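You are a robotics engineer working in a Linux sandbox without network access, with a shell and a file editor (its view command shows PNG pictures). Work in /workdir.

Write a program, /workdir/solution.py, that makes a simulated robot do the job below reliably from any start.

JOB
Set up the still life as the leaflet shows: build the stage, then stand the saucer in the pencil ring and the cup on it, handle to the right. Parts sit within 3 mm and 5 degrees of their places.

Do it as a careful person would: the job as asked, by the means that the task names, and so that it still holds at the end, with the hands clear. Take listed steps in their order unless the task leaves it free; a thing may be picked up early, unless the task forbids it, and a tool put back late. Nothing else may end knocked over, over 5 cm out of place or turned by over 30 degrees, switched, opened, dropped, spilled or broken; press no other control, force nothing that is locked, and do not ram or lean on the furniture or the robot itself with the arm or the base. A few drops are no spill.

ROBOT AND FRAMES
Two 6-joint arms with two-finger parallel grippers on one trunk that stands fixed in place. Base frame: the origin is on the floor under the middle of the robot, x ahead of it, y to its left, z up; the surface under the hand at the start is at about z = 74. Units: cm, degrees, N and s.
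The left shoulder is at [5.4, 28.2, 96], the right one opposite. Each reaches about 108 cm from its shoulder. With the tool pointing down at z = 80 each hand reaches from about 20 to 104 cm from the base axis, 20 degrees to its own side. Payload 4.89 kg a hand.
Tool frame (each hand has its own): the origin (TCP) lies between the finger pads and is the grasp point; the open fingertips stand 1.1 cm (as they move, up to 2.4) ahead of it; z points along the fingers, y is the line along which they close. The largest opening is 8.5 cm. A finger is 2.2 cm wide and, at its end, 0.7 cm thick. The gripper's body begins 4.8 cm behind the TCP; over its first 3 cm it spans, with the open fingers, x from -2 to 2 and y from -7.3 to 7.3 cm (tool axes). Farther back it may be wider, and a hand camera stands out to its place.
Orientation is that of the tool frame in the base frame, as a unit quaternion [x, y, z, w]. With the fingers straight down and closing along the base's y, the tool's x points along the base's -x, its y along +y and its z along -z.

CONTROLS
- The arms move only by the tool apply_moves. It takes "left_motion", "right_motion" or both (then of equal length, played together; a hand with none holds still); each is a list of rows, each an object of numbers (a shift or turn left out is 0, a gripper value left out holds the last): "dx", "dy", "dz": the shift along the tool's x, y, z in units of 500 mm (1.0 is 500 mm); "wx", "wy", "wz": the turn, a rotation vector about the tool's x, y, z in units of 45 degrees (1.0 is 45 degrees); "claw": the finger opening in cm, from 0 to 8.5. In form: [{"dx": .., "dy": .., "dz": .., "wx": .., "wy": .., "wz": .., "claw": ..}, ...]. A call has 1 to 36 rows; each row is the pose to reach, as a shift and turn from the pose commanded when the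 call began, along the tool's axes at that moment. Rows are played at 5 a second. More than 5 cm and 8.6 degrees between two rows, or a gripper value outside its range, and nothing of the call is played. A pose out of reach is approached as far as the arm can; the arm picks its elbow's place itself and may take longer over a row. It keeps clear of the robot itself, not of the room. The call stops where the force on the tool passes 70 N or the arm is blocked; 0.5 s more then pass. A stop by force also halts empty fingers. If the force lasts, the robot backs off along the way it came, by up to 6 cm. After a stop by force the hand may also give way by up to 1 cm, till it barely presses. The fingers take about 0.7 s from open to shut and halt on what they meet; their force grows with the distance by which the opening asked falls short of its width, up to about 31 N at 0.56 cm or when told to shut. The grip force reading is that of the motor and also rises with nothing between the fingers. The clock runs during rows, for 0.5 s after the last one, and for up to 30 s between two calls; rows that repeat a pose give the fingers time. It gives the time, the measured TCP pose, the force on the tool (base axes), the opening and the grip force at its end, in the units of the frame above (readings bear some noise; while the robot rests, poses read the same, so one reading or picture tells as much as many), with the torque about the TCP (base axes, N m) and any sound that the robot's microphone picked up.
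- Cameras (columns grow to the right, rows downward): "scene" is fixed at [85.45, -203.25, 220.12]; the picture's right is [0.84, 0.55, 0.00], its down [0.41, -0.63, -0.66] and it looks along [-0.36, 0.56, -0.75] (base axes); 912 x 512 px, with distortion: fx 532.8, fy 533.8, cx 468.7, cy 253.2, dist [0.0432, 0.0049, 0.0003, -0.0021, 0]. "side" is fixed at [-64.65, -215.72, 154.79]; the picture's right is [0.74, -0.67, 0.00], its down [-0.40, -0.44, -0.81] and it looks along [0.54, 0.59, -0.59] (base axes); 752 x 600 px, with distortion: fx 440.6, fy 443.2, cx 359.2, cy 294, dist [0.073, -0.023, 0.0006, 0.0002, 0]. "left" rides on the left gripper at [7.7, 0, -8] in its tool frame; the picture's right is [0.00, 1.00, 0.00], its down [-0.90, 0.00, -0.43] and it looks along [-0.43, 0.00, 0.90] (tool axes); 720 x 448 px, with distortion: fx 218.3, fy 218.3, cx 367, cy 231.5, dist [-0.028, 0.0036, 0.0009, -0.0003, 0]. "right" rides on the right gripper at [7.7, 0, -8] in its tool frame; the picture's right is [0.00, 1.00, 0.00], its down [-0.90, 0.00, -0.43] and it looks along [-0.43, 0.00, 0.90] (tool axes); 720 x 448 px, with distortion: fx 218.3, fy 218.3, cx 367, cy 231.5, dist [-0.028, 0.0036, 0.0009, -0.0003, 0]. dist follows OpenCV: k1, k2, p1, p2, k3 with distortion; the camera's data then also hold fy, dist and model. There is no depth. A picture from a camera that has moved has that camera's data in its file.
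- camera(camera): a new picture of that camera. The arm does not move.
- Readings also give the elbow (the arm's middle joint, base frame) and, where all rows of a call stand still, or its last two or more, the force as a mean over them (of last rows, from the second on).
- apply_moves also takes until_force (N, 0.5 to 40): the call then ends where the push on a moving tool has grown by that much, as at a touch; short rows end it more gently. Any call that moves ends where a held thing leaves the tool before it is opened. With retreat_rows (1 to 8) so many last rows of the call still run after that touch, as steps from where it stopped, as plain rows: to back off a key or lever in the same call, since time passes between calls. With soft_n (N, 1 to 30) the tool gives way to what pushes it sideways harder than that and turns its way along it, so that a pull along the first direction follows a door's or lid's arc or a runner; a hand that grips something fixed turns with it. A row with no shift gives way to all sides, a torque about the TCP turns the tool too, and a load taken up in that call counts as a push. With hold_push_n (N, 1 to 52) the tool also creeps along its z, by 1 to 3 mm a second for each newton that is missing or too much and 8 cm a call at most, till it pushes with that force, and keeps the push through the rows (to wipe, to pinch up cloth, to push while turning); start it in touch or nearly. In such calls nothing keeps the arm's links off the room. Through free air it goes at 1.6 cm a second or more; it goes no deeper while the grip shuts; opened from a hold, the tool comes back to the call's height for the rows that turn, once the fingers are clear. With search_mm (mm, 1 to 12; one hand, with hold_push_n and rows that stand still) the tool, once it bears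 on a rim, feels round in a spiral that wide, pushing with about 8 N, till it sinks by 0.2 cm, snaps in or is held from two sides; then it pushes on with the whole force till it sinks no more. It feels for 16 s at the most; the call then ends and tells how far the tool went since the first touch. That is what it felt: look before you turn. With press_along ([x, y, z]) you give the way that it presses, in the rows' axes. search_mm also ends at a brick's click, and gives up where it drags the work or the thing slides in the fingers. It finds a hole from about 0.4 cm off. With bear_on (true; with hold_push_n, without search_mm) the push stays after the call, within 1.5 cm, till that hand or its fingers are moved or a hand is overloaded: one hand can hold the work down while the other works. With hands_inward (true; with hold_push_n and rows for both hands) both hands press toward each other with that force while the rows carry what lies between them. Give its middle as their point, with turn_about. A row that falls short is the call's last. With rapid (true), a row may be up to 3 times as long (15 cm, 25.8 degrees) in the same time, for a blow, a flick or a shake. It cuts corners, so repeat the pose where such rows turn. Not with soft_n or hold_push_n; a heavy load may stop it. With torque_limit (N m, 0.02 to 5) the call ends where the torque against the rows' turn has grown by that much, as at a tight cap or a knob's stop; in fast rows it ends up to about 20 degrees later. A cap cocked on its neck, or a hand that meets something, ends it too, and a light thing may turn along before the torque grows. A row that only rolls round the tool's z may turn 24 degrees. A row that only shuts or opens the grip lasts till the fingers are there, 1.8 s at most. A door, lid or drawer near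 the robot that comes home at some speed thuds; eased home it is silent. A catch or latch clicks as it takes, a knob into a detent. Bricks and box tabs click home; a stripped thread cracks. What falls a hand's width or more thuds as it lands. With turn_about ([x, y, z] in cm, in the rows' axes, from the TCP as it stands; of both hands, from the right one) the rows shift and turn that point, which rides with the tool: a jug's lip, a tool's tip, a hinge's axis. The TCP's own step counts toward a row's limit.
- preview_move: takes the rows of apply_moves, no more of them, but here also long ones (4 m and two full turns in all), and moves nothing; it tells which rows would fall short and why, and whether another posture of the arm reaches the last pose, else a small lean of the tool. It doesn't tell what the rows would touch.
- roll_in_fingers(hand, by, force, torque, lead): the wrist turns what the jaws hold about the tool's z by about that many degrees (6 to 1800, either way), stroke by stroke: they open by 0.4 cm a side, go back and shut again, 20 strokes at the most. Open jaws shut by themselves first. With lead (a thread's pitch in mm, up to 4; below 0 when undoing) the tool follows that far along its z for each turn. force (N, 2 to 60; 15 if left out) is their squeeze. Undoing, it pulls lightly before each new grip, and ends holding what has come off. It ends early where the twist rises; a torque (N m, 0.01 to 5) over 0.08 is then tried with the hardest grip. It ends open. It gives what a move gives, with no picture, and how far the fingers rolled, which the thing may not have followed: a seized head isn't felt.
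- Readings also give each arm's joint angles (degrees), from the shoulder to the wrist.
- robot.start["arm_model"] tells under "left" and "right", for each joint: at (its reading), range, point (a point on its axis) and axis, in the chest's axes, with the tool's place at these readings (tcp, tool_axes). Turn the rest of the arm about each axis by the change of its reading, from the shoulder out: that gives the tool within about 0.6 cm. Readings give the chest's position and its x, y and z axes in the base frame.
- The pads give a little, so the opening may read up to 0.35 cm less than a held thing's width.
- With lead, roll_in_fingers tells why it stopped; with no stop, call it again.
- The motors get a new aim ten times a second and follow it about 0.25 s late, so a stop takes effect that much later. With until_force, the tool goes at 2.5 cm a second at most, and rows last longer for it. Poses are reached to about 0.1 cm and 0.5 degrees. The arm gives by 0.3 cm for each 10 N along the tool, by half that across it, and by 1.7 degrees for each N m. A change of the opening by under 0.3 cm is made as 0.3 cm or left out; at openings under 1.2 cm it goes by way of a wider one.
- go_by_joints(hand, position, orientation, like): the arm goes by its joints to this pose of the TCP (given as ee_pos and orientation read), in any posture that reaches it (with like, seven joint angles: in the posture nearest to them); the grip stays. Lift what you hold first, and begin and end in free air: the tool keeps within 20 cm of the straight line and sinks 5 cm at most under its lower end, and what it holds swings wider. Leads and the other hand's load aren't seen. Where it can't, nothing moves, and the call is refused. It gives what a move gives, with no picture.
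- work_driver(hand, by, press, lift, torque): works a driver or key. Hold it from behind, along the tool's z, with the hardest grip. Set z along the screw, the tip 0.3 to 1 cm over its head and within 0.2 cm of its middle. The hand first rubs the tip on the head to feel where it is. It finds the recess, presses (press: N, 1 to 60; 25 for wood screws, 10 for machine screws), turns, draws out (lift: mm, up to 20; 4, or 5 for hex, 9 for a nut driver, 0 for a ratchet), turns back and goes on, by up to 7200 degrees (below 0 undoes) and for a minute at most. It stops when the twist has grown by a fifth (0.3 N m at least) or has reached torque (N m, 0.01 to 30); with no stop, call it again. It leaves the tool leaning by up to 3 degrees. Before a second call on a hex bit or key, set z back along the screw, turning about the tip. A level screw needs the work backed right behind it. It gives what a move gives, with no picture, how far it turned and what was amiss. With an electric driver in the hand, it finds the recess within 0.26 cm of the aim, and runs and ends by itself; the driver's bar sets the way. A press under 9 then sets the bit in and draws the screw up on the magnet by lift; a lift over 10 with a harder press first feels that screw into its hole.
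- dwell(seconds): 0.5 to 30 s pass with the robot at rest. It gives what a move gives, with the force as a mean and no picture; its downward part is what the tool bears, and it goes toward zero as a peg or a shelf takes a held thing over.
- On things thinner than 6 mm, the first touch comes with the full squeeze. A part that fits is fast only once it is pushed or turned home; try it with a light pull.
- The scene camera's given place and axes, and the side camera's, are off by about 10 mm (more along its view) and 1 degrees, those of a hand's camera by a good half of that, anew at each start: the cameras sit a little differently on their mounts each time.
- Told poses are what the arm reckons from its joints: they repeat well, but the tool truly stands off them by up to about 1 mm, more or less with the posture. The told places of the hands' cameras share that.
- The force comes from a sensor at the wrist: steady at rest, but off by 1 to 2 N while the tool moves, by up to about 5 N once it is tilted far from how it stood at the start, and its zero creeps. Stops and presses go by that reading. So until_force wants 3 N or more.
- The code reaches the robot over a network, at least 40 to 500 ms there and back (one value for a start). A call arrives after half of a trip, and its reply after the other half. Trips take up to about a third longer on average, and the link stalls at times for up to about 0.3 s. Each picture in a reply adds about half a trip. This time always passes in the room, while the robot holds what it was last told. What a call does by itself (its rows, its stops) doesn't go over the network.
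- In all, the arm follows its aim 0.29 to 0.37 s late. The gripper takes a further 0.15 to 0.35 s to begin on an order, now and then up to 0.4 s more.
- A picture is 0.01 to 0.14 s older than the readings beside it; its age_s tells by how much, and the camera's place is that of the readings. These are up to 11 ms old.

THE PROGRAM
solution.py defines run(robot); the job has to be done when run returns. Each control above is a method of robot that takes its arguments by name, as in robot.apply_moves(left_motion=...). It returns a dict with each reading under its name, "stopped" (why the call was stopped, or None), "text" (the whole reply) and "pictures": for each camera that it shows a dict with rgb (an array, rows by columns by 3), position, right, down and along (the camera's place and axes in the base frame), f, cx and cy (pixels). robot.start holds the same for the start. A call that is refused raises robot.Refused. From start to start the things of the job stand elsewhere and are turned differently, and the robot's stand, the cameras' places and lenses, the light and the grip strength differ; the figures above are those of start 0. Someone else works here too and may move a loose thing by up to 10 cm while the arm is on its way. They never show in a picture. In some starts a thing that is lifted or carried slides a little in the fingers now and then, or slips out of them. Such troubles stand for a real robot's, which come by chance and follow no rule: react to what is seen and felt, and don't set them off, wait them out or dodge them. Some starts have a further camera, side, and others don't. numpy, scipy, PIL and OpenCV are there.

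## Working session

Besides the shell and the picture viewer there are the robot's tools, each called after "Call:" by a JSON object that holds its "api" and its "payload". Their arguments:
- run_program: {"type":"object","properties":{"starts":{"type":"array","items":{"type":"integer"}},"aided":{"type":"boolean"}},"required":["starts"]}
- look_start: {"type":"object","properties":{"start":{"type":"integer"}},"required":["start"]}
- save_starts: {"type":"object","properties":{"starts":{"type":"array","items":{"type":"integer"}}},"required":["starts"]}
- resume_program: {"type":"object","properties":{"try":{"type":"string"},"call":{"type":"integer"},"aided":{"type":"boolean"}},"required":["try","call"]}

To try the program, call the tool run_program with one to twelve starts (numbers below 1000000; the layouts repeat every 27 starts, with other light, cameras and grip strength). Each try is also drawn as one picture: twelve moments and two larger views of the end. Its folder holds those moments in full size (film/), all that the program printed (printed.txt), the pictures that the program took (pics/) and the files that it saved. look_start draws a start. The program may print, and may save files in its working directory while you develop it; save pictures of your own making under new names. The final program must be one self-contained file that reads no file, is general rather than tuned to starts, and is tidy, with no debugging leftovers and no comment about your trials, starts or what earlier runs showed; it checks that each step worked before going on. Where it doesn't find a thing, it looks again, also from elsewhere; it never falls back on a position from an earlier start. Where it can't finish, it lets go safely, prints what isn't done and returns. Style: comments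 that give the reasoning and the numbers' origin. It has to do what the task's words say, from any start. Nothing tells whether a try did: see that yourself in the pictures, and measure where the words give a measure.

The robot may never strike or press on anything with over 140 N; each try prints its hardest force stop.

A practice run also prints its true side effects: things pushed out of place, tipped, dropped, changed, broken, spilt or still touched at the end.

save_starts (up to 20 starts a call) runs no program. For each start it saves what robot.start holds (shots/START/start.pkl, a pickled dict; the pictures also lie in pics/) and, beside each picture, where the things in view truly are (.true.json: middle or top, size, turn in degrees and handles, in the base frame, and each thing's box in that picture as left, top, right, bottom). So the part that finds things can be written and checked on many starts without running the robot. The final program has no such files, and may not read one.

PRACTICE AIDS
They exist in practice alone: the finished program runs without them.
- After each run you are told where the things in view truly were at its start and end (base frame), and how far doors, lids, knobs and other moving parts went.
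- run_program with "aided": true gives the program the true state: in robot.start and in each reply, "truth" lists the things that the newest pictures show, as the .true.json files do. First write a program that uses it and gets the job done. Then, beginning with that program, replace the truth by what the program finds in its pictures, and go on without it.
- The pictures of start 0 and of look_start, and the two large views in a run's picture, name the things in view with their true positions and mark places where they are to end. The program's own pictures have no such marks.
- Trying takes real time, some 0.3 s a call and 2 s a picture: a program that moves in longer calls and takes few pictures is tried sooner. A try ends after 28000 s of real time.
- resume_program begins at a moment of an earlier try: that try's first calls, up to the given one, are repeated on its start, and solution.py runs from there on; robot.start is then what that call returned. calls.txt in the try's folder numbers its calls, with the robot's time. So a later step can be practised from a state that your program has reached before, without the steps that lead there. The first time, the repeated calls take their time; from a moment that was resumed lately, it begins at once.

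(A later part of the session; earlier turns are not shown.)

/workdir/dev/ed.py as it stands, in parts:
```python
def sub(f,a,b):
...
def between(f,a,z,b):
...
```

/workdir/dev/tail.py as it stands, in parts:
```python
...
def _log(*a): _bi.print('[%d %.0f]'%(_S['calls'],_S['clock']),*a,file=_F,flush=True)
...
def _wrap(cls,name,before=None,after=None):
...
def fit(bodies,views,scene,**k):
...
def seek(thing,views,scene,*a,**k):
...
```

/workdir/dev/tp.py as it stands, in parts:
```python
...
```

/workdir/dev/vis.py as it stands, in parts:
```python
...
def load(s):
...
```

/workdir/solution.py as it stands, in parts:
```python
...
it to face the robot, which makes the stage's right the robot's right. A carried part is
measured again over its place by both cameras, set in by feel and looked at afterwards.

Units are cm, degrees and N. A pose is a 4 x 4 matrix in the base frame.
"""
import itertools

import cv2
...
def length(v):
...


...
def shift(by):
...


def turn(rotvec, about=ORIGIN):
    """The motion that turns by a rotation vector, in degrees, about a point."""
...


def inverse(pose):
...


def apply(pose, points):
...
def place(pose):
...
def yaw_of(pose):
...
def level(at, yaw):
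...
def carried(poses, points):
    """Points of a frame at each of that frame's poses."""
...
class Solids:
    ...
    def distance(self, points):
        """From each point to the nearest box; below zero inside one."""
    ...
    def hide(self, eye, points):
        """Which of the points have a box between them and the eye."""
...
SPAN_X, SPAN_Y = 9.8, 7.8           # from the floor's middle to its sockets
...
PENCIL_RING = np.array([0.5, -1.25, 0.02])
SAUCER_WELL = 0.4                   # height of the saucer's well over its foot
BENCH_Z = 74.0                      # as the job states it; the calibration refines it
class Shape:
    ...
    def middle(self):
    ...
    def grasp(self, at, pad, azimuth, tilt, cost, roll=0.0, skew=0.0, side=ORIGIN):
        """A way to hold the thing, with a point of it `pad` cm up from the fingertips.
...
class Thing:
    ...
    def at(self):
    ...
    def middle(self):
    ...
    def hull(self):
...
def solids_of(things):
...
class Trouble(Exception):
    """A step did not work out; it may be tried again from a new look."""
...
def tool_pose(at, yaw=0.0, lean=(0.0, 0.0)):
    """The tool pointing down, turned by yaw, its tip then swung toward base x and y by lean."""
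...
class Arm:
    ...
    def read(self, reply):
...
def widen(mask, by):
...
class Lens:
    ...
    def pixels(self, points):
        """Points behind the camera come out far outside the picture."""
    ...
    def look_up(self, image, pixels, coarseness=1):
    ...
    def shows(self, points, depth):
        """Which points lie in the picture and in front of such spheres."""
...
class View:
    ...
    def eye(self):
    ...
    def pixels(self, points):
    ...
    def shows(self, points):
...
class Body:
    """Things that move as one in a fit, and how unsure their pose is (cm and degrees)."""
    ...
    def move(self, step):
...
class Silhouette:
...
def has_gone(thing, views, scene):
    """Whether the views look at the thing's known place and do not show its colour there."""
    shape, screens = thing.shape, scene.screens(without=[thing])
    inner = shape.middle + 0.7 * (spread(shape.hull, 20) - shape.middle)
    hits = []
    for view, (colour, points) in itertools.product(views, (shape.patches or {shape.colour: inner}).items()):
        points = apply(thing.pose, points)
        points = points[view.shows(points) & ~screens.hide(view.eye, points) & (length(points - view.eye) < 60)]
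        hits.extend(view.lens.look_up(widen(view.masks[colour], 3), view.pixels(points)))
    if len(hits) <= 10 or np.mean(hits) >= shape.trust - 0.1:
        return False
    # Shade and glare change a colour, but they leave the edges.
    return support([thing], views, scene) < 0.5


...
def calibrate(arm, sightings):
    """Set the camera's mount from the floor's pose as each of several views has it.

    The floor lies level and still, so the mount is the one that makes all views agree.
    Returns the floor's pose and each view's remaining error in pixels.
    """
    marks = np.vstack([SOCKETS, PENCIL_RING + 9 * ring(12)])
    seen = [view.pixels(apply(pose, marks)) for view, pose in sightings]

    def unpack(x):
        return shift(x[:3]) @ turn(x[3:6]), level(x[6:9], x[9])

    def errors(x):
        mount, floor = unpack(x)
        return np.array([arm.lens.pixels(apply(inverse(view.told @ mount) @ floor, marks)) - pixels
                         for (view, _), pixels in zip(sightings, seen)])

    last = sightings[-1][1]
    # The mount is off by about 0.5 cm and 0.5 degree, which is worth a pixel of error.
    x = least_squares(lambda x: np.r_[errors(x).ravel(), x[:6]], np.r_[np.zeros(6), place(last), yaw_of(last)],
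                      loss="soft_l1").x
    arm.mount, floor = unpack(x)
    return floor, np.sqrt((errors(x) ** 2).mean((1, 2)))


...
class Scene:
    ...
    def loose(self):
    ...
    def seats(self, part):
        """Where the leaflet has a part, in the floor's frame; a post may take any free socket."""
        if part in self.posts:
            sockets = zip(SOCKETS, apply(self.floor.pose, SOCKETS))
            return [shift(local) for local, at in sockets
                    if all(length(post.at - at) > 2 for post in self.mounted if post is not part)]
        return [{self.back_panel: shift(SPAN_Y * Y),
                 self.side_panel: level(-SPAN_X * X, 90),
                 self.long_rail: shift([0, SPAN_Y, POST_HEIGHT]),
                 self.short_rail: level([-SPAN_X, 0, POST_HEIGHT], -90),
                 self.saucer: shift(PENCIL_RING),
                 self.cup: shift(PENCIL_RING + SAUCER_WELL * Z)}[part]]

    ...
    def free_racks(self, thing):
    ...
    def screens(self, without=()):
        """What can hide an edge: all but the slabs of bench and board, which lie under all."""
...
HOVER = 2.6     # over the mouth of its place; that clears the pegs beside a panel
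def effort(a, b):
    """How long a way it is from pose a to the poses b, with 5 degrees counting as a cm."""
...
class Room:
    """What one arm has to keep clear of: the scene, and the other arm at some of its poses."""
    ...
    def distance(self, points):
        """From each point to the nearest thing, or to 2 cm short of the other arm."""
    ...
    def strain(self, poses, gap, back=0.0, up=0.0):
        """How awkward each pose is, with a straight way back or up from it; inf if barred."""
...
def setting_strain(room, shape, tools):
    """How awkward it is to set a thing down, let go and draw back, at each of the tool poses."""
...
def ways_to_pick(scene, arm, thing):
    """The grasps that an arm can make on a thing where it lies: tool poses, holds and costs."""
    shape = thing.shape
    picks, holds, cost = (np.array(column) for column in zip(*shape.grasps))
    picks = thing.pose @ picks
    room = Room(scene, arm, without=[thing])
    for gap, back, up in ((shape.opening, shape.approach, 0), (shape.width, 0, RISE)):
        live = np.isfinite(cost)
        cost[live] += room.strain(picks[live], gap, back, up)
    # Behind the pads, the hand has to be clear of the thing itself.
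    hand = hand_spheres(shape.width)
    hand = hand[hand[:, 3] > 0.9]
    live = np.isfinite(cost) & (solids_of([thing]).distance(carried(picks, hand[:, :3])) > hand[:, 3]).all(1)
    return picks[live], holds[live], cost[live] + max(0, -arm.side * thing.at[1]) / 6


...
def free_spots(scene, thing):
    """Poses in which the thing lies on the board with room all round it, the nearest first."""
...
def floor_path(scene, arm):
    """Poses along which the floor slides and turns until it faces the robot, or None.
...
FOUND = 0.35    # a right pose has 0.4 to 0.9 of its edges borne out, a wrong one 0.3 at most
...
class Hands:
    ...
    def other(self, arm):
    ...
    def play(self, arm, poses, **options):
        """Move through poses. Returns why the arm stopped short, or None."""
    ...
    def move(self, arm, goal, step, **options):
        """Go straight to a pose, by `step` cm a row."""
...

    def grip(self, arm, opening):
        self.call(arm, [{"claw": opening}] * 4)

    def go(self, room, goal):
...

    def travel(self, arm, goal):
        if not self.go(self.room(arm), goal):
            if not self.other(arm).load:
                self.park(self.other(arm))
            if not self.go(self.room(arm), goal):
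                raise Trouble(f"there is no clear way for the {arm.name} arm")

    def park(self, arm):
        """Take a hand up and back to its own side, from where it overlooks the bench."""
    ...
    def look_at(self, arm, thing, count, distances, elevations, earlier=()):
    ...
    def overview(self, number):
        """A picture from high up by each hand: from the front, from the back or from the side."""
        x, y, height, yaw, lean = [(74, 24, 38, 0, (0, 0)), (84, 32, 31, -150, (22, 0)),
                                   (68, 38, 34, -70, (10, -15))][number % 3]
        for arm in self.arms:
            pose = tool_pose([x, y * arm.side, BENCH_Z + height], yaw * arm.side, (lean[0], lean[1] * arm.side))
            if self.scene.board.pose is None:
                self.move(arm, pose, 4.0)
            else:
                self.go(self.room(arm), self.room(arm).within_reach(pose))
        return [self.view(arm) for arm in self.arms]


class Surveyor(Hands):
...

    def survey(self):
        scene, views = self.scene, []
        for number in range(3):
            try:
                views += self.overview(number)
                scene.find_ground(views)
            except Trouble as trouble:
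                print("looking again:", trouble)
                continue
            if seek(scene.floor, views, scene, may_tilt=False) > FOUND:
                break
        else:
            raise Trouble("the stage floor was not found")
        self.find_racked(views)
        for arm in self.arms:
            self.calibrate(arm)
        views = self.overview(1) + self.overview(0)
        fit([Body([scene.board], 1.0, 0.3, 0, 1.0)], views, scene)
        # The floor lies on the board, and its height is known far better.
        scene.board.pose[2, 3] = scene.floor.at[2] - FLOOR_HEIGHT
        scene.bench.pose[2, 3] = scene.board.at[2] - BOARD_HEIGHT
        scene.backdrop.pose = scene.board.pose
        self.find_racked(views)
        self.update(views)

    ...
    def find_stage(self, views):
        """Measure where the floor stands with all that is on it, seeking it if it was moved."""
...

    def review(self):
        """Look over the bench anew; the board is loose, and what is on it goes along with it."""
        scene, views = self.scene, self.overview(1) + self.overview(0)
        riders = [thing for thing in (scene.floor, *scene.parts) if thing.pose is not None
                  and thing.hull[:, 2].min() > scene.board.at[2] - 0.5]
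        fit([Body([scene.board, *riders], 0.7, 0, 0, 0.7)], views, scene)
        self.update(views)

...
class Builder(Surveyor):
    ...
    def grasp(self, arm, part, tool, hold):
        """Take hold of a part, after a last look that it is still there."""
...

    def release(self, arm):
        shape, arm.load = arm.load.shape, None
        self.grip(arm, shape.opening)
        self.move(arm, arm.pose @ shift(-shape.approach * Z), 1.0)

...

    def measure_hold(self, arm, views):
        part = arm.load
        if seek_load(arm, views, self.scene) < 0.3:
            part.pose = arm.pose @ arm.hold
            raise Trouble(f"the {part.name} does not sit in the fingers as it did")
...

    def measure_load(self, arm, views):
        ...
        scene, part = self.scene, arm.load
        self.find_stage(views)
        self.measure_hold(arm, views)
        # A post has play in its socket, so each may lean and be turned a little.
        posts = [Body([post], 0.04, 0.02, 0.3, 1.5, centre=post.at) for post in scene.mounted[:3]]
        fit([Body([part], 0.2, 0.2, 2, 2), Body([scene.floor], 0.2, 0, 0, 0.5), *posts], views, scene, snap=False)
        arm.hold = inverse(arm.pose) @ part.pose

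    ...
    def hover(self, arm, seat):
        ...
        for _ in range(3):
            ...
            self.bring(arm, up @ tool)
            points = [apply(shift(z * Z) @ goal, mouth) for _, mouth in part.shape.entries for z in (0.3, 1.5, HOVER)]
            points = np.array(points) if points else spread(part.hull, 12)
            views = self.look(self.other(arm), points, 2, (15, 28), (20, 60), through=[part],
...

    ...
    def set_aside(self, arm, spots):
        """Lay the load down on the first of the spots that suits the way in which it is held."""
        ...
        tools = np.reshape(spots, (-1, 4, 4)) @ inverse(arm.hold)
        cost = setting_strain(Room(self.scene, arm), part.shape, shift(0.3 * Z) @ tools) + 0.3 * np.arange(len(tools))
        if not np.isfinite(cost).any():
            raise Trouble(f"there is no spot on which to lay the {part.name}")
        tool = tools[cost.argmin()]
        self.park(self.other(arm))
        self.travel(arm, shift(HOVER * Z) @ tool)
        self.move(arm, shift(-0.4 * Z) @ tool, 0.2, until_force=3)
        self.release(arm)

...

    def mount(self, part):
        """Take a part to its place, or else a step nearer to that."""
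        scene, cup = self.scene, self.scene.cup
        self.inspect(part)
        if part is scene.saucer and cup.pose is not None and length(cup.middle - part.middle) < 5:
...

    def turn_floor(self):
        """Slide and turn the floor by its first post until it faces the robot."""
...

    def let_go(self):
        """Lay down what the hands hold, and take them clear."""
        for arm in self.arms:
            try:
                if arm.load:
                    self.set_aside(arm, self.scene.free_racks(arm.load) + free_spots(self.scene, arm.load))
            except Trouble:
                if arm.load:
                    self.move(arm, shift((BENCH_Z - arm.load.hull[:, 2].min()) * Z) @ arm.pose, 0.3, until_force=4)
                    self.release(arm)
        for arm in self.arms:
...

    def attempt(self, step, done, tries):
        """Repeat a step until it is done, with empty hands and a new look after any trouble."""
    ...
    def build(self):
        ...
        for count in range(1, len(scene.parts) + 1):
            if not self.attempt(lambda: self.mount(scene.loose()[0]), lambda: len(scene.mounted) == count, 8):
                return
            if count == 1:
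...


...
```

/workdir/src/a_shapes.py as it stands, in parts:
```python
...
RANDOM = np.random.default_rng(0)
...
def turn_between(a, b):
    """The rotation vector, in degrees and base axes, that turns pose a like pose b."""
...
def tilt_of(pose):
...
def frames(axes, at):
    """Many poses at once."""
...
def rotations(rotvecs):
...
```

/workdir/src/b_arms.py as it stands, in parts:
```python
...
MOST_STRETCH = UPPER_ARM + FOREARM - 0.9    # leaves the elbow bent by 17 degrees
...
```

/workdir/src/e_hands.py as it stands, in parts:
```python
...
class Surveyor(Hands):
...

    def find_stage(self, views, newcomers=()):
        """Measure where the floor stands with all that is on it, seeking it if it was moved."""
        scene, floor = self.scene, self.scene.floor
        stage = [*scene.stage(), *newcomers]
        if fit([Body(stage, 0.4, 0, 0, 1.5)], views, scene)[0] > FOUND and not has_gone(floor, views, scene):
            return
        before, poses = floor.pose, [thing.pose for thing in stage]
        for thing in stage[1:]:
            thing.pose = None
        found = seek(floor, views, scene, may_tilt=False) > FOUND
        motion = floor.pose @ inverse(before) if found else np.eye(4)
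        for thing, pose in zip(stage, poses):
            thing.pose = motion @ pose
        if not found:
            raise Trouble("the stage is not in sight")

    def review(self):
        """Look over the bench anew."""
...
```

```bash
cd /workdir; cat dev/ed.py; cat build.sh; awk 'length>104 {print FILENAME": "FNR": "length}' src/*.py | wc -l; awk 'length>108 {print FILENAME": "FNR": "length}' src/*.py; cat dev/tail.py
```

```text
def sub(f,a,b):
    f='/workdir/'+f; s=open(f).read(); assert s.count(a)==1,(f,s.count(a),a[:70]); open(f,'w').write(s.replace(a,b))
def between(f,a,z,b):
    f='/workdir/'+f; s=open(f).read(); assert s.count(a)==1,(f,s.count(a),a); i=s.index(a); j=s.index(z,i+len(a)) if z else len(s); open(f,'w').write(s[:i]+b+s[j:])
A,B,C,D,E,F=('src/%s.py'%n for n in('a_shapes','b_arms','c_vision','d_planning','e_hands','f_job'))
#!/bin/sh
cd /workdir
if [ "$1" = dev ]; then cat src/?_*.py dev/tp.py dev/tail.py $2 > solution.py; else cat src/?_*.py > solution.py; fi
python3 -m py_compile solution.py && wc -l solution.py
23
src/c_vision.py: 483: 109
src/c_vision.py: 485: 112
src/c_vision.py: 519: 111
src/d_planning.py: 168: 109
src/e_hands.py: 108: 112
src/e_hands.py: 192: 109
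src/f_job.py: 148: 114
src/f_job.py: 177: 118
src/f_job.py: 334: 118
src/f_job.py: 412: 147
src/f_job.py: 414: 122
src/f_job.py: 439: 115
src/f_job.py: 466: 110

# ---- dev only
import pickle as _pk, time as _tm, traceback as _tb, builtins as _bi
np.set_printoptions(precision=2,suppress=True,linewidth=200)
_L=dict(views=[],fits=[]); _S=dict(truth={},tilts={},calls=0,clock=0,b=None); _F=open('dev.txt','w'); _OUT=[]
def _log(*a): _bi.print('[%d %.0f]'%(_S['calls'],_S['clock']),*a,file=_F,flush=True)
def print(*a):
    _log('PRINT',*a); t=' '.join(map(str,a))
    if 'from its place' not in t: _OUT.append('[%d] '%_S['calls']+t)
def _names(sc): return dict(board=sc.board,bench=sc.bench,floor=sc.floor,post0=sc.posts[0],post1=sc.posts[1],post2=sc.posts[2],orange=sc.back_panel,black=sc.side_panel,long=sc.long_rail,short=sc.short_rail,saucer=sc.saucer,cup=sc.cup)
def _state():
    b=_S['b']; N=_names(b.scene)
    return dict(poses={k:None if t.pose is None else t.pose.copy() for k,t in N.items()},mounted=[k for m in b.scene.mounted for k,t in N.items() if t is m],bench=b.scene.bench.shape.boxes,
      arms={a.name:dict(pose=a.pose,gap=a.gap,mount=a.mount,grey=a.grey,hold=a.hold,load=[k for k,t in N.items() if t is a.load]) for a in b.arms},call=_S['calls'],truth=_S.get('raw'))
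def _err(t):
    if t.pose is None or not _S.get('raw'): return ''
    k=[k for k,x in _names(_S['b'].scene).items() if x is t][0]; P=truth_poses(_S['raw'])
    c=[p for n,p in P.items() if n[:4]==k[:4]]
    if not c: return k+' ?'
    g=pose_error(t.pose,min(c,key=lambda p:length(place(p)-t.at)),t.shape)[1]
    return '%s err %s %s'%(k,t.middle-apply(g,t.shape.middle),turn_between(g,t.pose).round(1))
class _Robot:
    def __init__(s,r): s.r=r; s.start=r.start; s.Refused=r.Refused
    def __getattr__(s,n):
        def f(**k):
            _S['calls']+=1; r=getattr(s.r,n)(**k); _S['clock']=r.get('clock',_S['clock'])
            if n=='camera': _S['raw']=r.get('truth')
            if n=='apply_moves':
                h='left' if 'left_motion' in k else 'right'; rows=k[h+'_motion']; o={a:b for a,b in k.items() if 'motion' not in a}
                snd=[l for l in r['text'].splitlines() if 'sound' in l.lower() or 'microph' in l.lower()]
                if o or r['stopped'] or 'claw' in rows[0] or snd: _log('  ',h[0],len(rows),o or rows[0].get('claw',''),np.array(r[h+'_ee_pos']),'F',np.array(r[h+'_wrist_force']),'T',np.array(r[h+'_ft_torque']),'gap',r[h+'_finger_gap'],(r['stopped'] or '')[:60],*snd)
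            return r
        return f
def _wrap(cls,name,before=None,after=None):
    f=getattr(cls,name)
    def g(self,*a,**k):
        if before: before(self,*a,**k)
        r=f(self,*a,**k)
        if after: after(self,r,*a,**k)
        return r
    setattr(cls,name,g)
def _v(self,v,arm): v.call=_S['calls']; _L['views'].append(dict(_state(),hand=arm.name))
_wrap(Hands,'view',after=_v)
_fit=fit
def fit(bodies,views,scene,**k):
    if _S.get('seek'): return _fit(bodies,views,scene,**k)
    st=_state(); r=_fit(bodies,views,scene,**k); N=_names(scene)
    _L['fits'].append(dict(before=st,after=_state(),views=[v.call for v in views],bodies=[([k for t in b.things for k in N if N[k] is t],b.doubt) for b in bodies]))
    _log('fit#%d'%(len(_L['fits'])-1),[v.call for v in views],np.array(r),*[_err(b.things[0]) or b.things[0].name for b in bodies[:2]]); return r
_seek=seek
def seek(thing,views,scene,*a,**k):
    st=_state(); _S['seek']=1; r=_seek(thing,views,scene,*a,**k); _S['seek']=0; N=_names(scene)
    _L['fits'].append(dict(before=st,after=_state(),views=[v.call for v in views],bodies=[([k for k in N if N[k] is thing],None)]))
    _log('seek#%d'%(len(_L['fits'])-1),thing.name,[v.call for v in views],round(r,2),_err(thing)); return r
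_wrap(Builder,'__init__',after=lambda s,r,*a:_S.update(b=s))
_wrap(Builder,'mount',before=lambda s,p,*a:_log('=== mount',p.name))
_wrap(Builder,'turn_floor',before=lambda s,*a:_log('=== turn floor'))
_wrap(Builder,'restage',before=lambda s,p,*a:print('restage',p.name))
_wrap(Builder,'pass_on',before=lambda s,a:print('pass on from',a.name))
_wrap(Builder,'tip_up',before=lambda s,p,pl:print('tip up by',pl[1][0].name))
_wrap(Builder,'measure_hold',before=lambda s,a,v:_S.update(h=a.hold),after=lambda s,r,a,v:_log('hold change',apply(a.hold@inverse(_S['h']),Z)-Z,turn_between(_S['h'],a.hold).round()))
_sl=seek_load
def seek_load(arm,views,scene):
    st=_state(); _S['seek']=1; r=_sl(arm,views,scene); _S['seek']=0; N=_names(scene)
    _L['fits'].append(dict(before=st,after=_state(),views=[v.call for v in views],bodies=[([k for k in N if N[k] is arm.load],0)]))
    _log('load#%d'%(len(_L['fits'])-1),[v.call for v in views],round(r,2),_err(arm.load)); return r
_wrap(Builder,'nudge',before=lambda s,p,*a:print('nudge',p.name))
_wrap(Builder,'grasp',before=lambda s,arm,p,tool,hold:_log('grasp',arm.name,place(tool),'z',tool[:3,2],'x',tool[:3,0],'skew %.0f'%length(turn_between(tool@hold,p.pose))))
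_wrap(Builder,'align',after=lambda s,r,arm,pose,pt,*a:_log('  aligned',(apply(arm.load.pose,pt)-apply(pose,pt))@pose[:3,:3],'at',apply(pose,pt)))
_run=run
def run(robot):
    t0=_tm.process_time()
    _L['start']={k:v for k,v in robot.start.items() if k!='pictures'}; _L['start']['pictures']={n:{k:v for k,v in p.items() if k!='rgb'} for n,p in robot.start['pictures'].items()}
    try: _run(_Robot(robot))
    except Exception: _log(_tb.format_exc()); print(' | '.join(l.strip() for l in _tb.format_exc().splitlines()[-7:] if not set(l)<=set(' ~^'))[-300:])
    _pk.dump(_L,open('log.pkl','wb'))
    _bi.print('\n'.join(_OUT[:7]+_OUT[7:][-2:])); _bi.print('calls',_S['calls'],'pics',len(_L['views']),'cpu %.0f'%(_tm.process_time()-t0))
```

```bash
cd /workdir; cp -r src /tmp/src_bak_$(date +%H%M); cat > /tmp/e1.py <<'EOF'
exec(open('/workdir/dev/ed.py').read())
between(E,'    def find_stage(self, views, newcomers=()):','    def review(self):','''    def find_stage(self, views, newcomers=()):
        """Measure where the floor stands with all that is on it; False if it is not in sight."""
        scene, floor = self.scene, self.scene.floor
        stage = [*scene.stage(), *newcomers]
        poses = [thing.pose for thing in stage]
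        quality, = fit([Body(stage, 0.4, 0, 0, 1.5)], views, scene)
        if quality > FOUND and not has_gone(floor, views, scene):
            return True
        for thing in stage[1:]:
            thing.pose = None
        found = seek(floor, views, scene, may_tilt=False) > FOUND
        motion = floor.pose @ inverse(poses[0]) if found else np.eye(4)
        for thing, pose in zip(stage, poses):
            thing.pose = motion @ pose
        return found

''')
sub(F,'''        self.find_stage(views)
        self.measure_hold(arm, views)
''','''        if not self.find_stage(views):
            raise Trouble("the stage is not in sight")
        self.measure_hold(arm, views)
''')
sub(F,'''        fit([Body([part], 0.2, 0.2, 2, 2), Body([scene.floor], 0.2, 0, 0, 0.5), *posts], views, scene, snap=False)
''','''        bodies = [Body([part], 0.2, 0.2, 2, 2), Body([scene.floor], 0.2, 0, 0, 0.5), *posts]
        fit(bodies, views, scene, snap=False)
''')
sub(F,'''            points = [apply(shift(z * Z) @ goal, mouth) for _, mouth in part.shape.entries for z in (0.3, 1.5, HOVER)]
''','''            points = [apply(goal, mouth) + z * Z
                      for _, mouth in part.shape.entries for z in (0.3, 1.5, HOVER)]
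''')
sub(F,'''        cost = setting_strain(Room(self.scene, arm), part.shape, shift(0.3 * Z) @ tools) + 0.3 * np.arange(len(tools))
''','''        cost = setting_strain(Room(self.scene, arm), part.shape, shift(0.3 * Z) @ tools)
''')
sub(F,'''        tool = tools[cost.argmin()]
        self.park(self.other(arm))
        self.travel(arm, shift(HOVER * Z) @ tool)
''','''        tool = tools[np.argmin(cost + 0.3 * np.arange(len(tools)))]
        self.park(self.other(arm))
        self.travel(arm, shift(HOVER * Z) @ tool)
''')
between(F,'    def turn_floor(self):','    def let_go(self):','''    def drag_floor(self, arm, tools, hold):
        """Take the floor by its first post, lead it along some tool poses and measure it anew."""
        scene, floor, post = self.scene, self.scene.floor, self.scene.mounted[0]
        self.grasp(arm, post, tools[0], hold)
        start = arm.pose
        if not self.play(arm, tools @ inverse(tools[0]) @ start):
            # The tenon has 3 degrees of play. A turn each way leaves the post in its middle.
            last = arm.pose
            for angle in (3.5, -3.5, 0):
                self.move(arm, turn(angle * Z, post.at) @ last, 0.6)
        moved = arm.pose @ inverse(start) @ floor.pose
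        floor.pose = level([*place(moved)[:2], floor.at[2]], yaw_of(moved))
        self.release(arm)
        views = self.look_at(arm, floor, 2, (24, 34), (45, 80))
        fit([Body([floor], 0.6, 0, 0, 3), Body([post], 0.3, 0.1, 1, 2)], views, scene)

    def turn_floor(self):
        """Slide and turn the floor until it faces the robot, in as many strokes as that takes."""
        scene, end = self.scene, None
        for _ in range(4):
            path = floor_path(scene, self.arms[1])
            if path is None or effort(scene.floor.pose, path[-1] if end is None else end) < 2:
                return
            end, plan = path[-1], plan_drag(scene, self.arms, path)
            if not plan:
                return
            self.drag_floor(*plan)

''')
s=open('/workdir/'+D).read().rstrip('\n')+'''


def plan_drag(scene, arms, path):
    """The stroke that takes the floor farthest along a path, or None: arm, tool poses, hold."""
    post, strokes = scene.mounted[0], []
    for arm in arms:
        room = Room(scene, arm, without=[post])
        for tool, held, cost in zip(*ways_to_pick(scene, arm, post)):
            if tool[2, 2] < -0.8:   # a hand that is tilted further swings too wide as it turns
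                tools = path @ inverse(scene.floor.pose) @ tool
                barred = np.isinf(room.strain(tools[::3], post.shape.opening, post.shape.approach))
                if barred.any():
                    tools, cost = tools[:max(1, 3 * barred.argmax() - 2)], cost + 10
                strokes.append((len(tools) - 3 * cost, (arm, tools, inverse(held))))
    return max(strokes, key=lambda stroke: stroke[0], default=(0, None))[1]


'''
open('/workdir/'+D,'w').write(s)
sub(F,'''                if arm.load:
                    self.set_aside(arm, self.scene.free_racks(arm.load) + free_spots(self.scene, arm.load))
''','''                if arm.load:
                    self.set_aside(arm, scene.free_racks(arm.load) + free_spots(scene, arm.load))
''')
sub(F,'''                    self.move(arm, shift((BENCH_Z - arm.load.hull[:, 2].min()) * Z) @ arm.pose, 0.3, until_force=4)
''','''                    height = arm.load.hull[:, 2].min() - BENCH_Z
                    self.move(arm, shift(-height * Z) @ arm.pose, 0.3, until_force=4)
''')
sub(F,'''        """Lay down what the hands hold, and take them clear."""
''','''        """Lay down what the hands hold, and take them clear."""
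        scene = self.scene
''')
sub(F,'''            if not self.attempt(lambda: self.mount(scene.loose()[0]), lambda: len(scene.mounted) == count, 8):
''','''            if not self.attempt(self.mount_next, lambda: len(scene.mounted) == count, 8):
''')
sub(F,'''    def mount(self, part):
        """Take a part to its place, or else a step nearer to that."""
        scene, cup = self.scene, self.scene.cup
''','''    def mount_next(self):
        """Take the first loose part to its place, or else a step nearer to that."""
        scene, cup, part = self.scene, self.scene.cup, self.scene.loose()[0]
''')
sub('dev/tail.py',"_wrap(Builder,'mount',before=lambda s,p,*a:_log('=== mount',p.name))","_wrap(Builder,'mount_next',before=lambda s,*a:_log('=== mount',s.scene.loose()[0].name))")
sub(C,'''        return [{self.back_panel: shift(SPAN_Y * Y),
''','''        # The cup goes half way between the ring's middle and the saucer's, to be close to both.
        well = PENCIL_RING + SAUCER_WELL * Z
        if self.saucer in self.mounted and self.saucer.pose is not None:
            well[:2] = (well + apply(inverse(self.floor.pose), self.saucer.at))[:2] / 2
        return [{self.back_panel: shift(SPAN_Y * Y),
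''')
sub(C,"self.cup: shift(PENCIL_RING + SAUCER_WELL * Z)}[part]]","self.cup: shift(well)}[part]]")
between(C,'''    for view, (colour, points) in itertools.product(views, (shape.patches or''','''    if len(hits) <= 10''','''    for colour, points in (shape.patches or {shape.colour: inner}).items():
        points = apply(thing.pose, points)
        for view in views:
            near = length(points - view.eye) < 60   # farther off, a rail is under 5 pixels high
            seen = points[near & view.shows(points) & ~screens.hide(view.eye, points)]
            hits.extend(view.lens.look_up(widen(view.masks[colour], 3), view.pixels(seen)))
''')
sub(C,'''    x = least_squares(lambda x: np.r_[errors(x).ravel(), x[:6]], np.r_[np.zeros(6), place(last), yaw_of(last)],
                      loss="soft_l1").x
''','''    x = least_squares(lambda x: np.r_[errors(x).ravel(), x[:6]],
                      np.r_[np.zeros(6), place(last), yaw_of(last)], loss="soft_l1").x
''')
sub(D,'''    live = np.isfinite(cost) & (solids_of([thing]).distance(carried(picks, hand[:, :3])) > hand[:, 3]).all(1)
''','''    clear = (solids_of([thing]).distance(carried(picks, hand[:, :3])) > hand[:, 3]).all(1)
    live = np.isfinite(cost) & clear
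''')
sub(E,'''            pose = tool_pose([x, y * arm.side, BENCH_Z + height], yaw * arm.side, (lean[0], lean[1] * arm.side))
''','''            pose = tool_pose([x, y * arm.side, BENCH_Z + height], yaw * arm.side,
                             (lean[0], lean[1] * arm.side))
''')
sub(E,'''    def travel(self, arm, goal):
''','''    def travel(self, arm, goal):
        """Go to a pose, with the other hand out of the way if need be."""
''')
sub(E,'''    def survey(self):
''','''    def survey(self):
        """Find bench, board and floor, calibrate both cameras on the floor, and find the parts."""
''')
sub(E,'''    def grip(self, arm, opening):
''','''    def grip(self, arm, opening):
        """Set the opening; four rows leave the fingers time to get there."""
''')
sub(F,'''    def release(self, arm):
''','''    def release(self, arm):
        """Open the fingers a little, and draw them back along their length."""
''')
sub(F,'''    def measure_hold(self, arm, views):
''','''    def measure_hold(self, arm, views):
        """Measure how the load sits in the fingers."""
''')
sub(A,'''measured again over its place by both cameras, set in by feel and looked at afterwards.
''','''measured again over its place by both cameras, set in by feel and looked at afterwards.

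A part that has been moved or has slipped out is sought anew. If it then lies the wrong way
round, it is passed from hand to hand; if the fingers cannot get round it, it is first pushed
clear or, if it is a panel, tipped up between the hands.
''')
EOF
python3 /tmp/e1.py && ./build.sh dev && awk 'length>104 {print FILENAME": "FNR": "$0}' src/*.py; python3 -m pyflakes solution.py 2>&1 | head
```

```text
2624 solution.py
src/c_vision.py: 323:         patches, _ = cv2.findContours(self.mask.view(np.uint8), cv2.RETR_EXTERNAL, cv2.CHAIN_APPROX_SIMPLE)
src/c_vision.py: 409:     best = np.array([poses[0] for poses in groups] + sorted(cornered, key=lambda p: cost(p[None])[0])[:4])
src/d_planning.py: 61:                 here = (0.3 / (np.abs(fingers) + 0.3) + 1.5 / (np.abs(rest) + 0.5) + (q["roll"] / 150) ** 8
src/d_planning.py: 63:                 cost[live] = np.where(np.minimum(fingers, rest) > 0, np.maximum(cost[live], here), np.inf)
src/d_planning.py: 418:         pivot, end = apply(board, RANDOM.uniform([[-8, -11, 0], [-5, -9.5, 0]], [[8, 7, 0], [10, -2, 0]]))
src/d_planning.py: 429:         x, y, yaw = (np.interp(np.linspace(0, done[-1], int(done[-1] / 0.6) + 2), done, k) for k in knots.T)
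src/d_planning.py: 430:         poses = frames(rotations(np.outer(yaw, Z)) @ floor.pose[:3, :3], np.c_[x, y, 0 * x + floor.at[2]])
src/e_hands.py: 160:             for view in self.look_at(arm, floor, 1, (22, 36), (50, 88), [view for view, _ in sightings]):
src/f_job.py: 306:             turned = tilt_of(part.pose) if part is scene.saucer else length(turn_between(part.pose, goal))
python3.13: No module named pyflakes
```

```bash
cd /workdir; cat > /tmp/e2.py <<'EOF'
exec(open('/workdir/dev/ed.py').read())
sub(C,'''        patches, _ = cv2.findContours(self.mask.view(np.uint8), cv2.RETR_EXTERNAL, cv2.CHAIN_APPROX_SIMPLE)
''','''        mask = self.mask.view(np.uint8)
        patches, _ = cv2.findContours(mask, cv2.RETR_EXTERNAL, cv2.CHAIN_APPROX_SIMPLE)
''')
sub(C,'''    best = np.array([poses[0] for poses in groups] + sorted(cornered, key=lambda p: cost(p[None])[0])[:4])
''','''    cornered.sort(key=lambda pose: cost(pose[None])[0])
    best = np.array([poses[0] for poses in groups] + cornered[:4])
''')
sub(D,'''                here = (0.3 / (np.abs(fingers) + 0.3) + 1.5 / (np.abs(rest) + 0.5) + (q["roll"] / 150) ** 8
                        + (q["slant"] / 50) ** 4 + (q["stretch"] / MOST_STRETCH) ** 30)
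                cost[live] = np.where(np.minimum(fingers, rest) > 0, np.maximum(cost[live], here), np.inf)
''','''                # Each term comes to about 1 where the room or the joint's range is nearly used up.
                here = (0.3 / (np.abs(fingers) + 0.3) + 1.5 / (np.abs(rest) + 0.5)
                        + (q["roll"] / 150) ** 8 + (q["slant"] / 50) ** 4
                        + (q["stretch"] / MOST_STRETCH) ** 30)
                here[np.minimum(fingers, rest) <= 0] = np.inf
                cost[live] = np.maximum(cost[live], here)
''')
sub(D,'''        pivot, end = apply(board, RANDOM.uniform([[-8, -11, 0], [-5, -9.5, 0]], [[8, 7, 0], [10, -2, 0]]))
''','''        pivot = apply(board, RANDOM.uniform([-8, -11, 0], [8, 7, 0]))
        end = apply(board, RANDOM.uniform([-5, -9.5, 0], [10, -2, 0]))
''')
sub(D,'''        x, y, yaw = (np.interp(np.linspace(0, done[-1], int(done[-1] / 0.6) + 2), done, k) for k in knots.T)
        poses = frames(rotations(np.outer(yaw, Z)) @ floor.pose[:3, :3], np.c_[x, y, 0 * x + floor.at[2]])
''','''        steps = np.linspace(0, done[-1], int(done[-1] / 0.6) + 2)
        x, y, yaw = (np.interp(steps, done, column) for column in knots.T)
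        poses = frames(rotations(np.outer(yaw, Z)) @ floor.pose[:3, :3],
                       np.c_[x, y, np.full(len(x), floor.at[2])])
''')
sub(E,'''            for view in self.look_at(arm, floor, 1, (22, 36), (50, 88), [view for view, _ in sightings]):
''','''            earlier = [view for view, _ in sightings]
            for view in self.look_at(arm, floor, 1, (22, 36), (50, 88), earlier):
''')
sub(F,'''            turned = tilt_of(part.pose) if part is scene.saucer else length(turn_between(part.pose, goal))
''','''            is_round = part is scene.saucer
            turned = tilt_of(part.pose) if is_round else length(turn_between(part.pose, goal))
''')
EOF
python3 /tmp/e2.py && ./build.sh dev
```

```text
2634 solution.py
```

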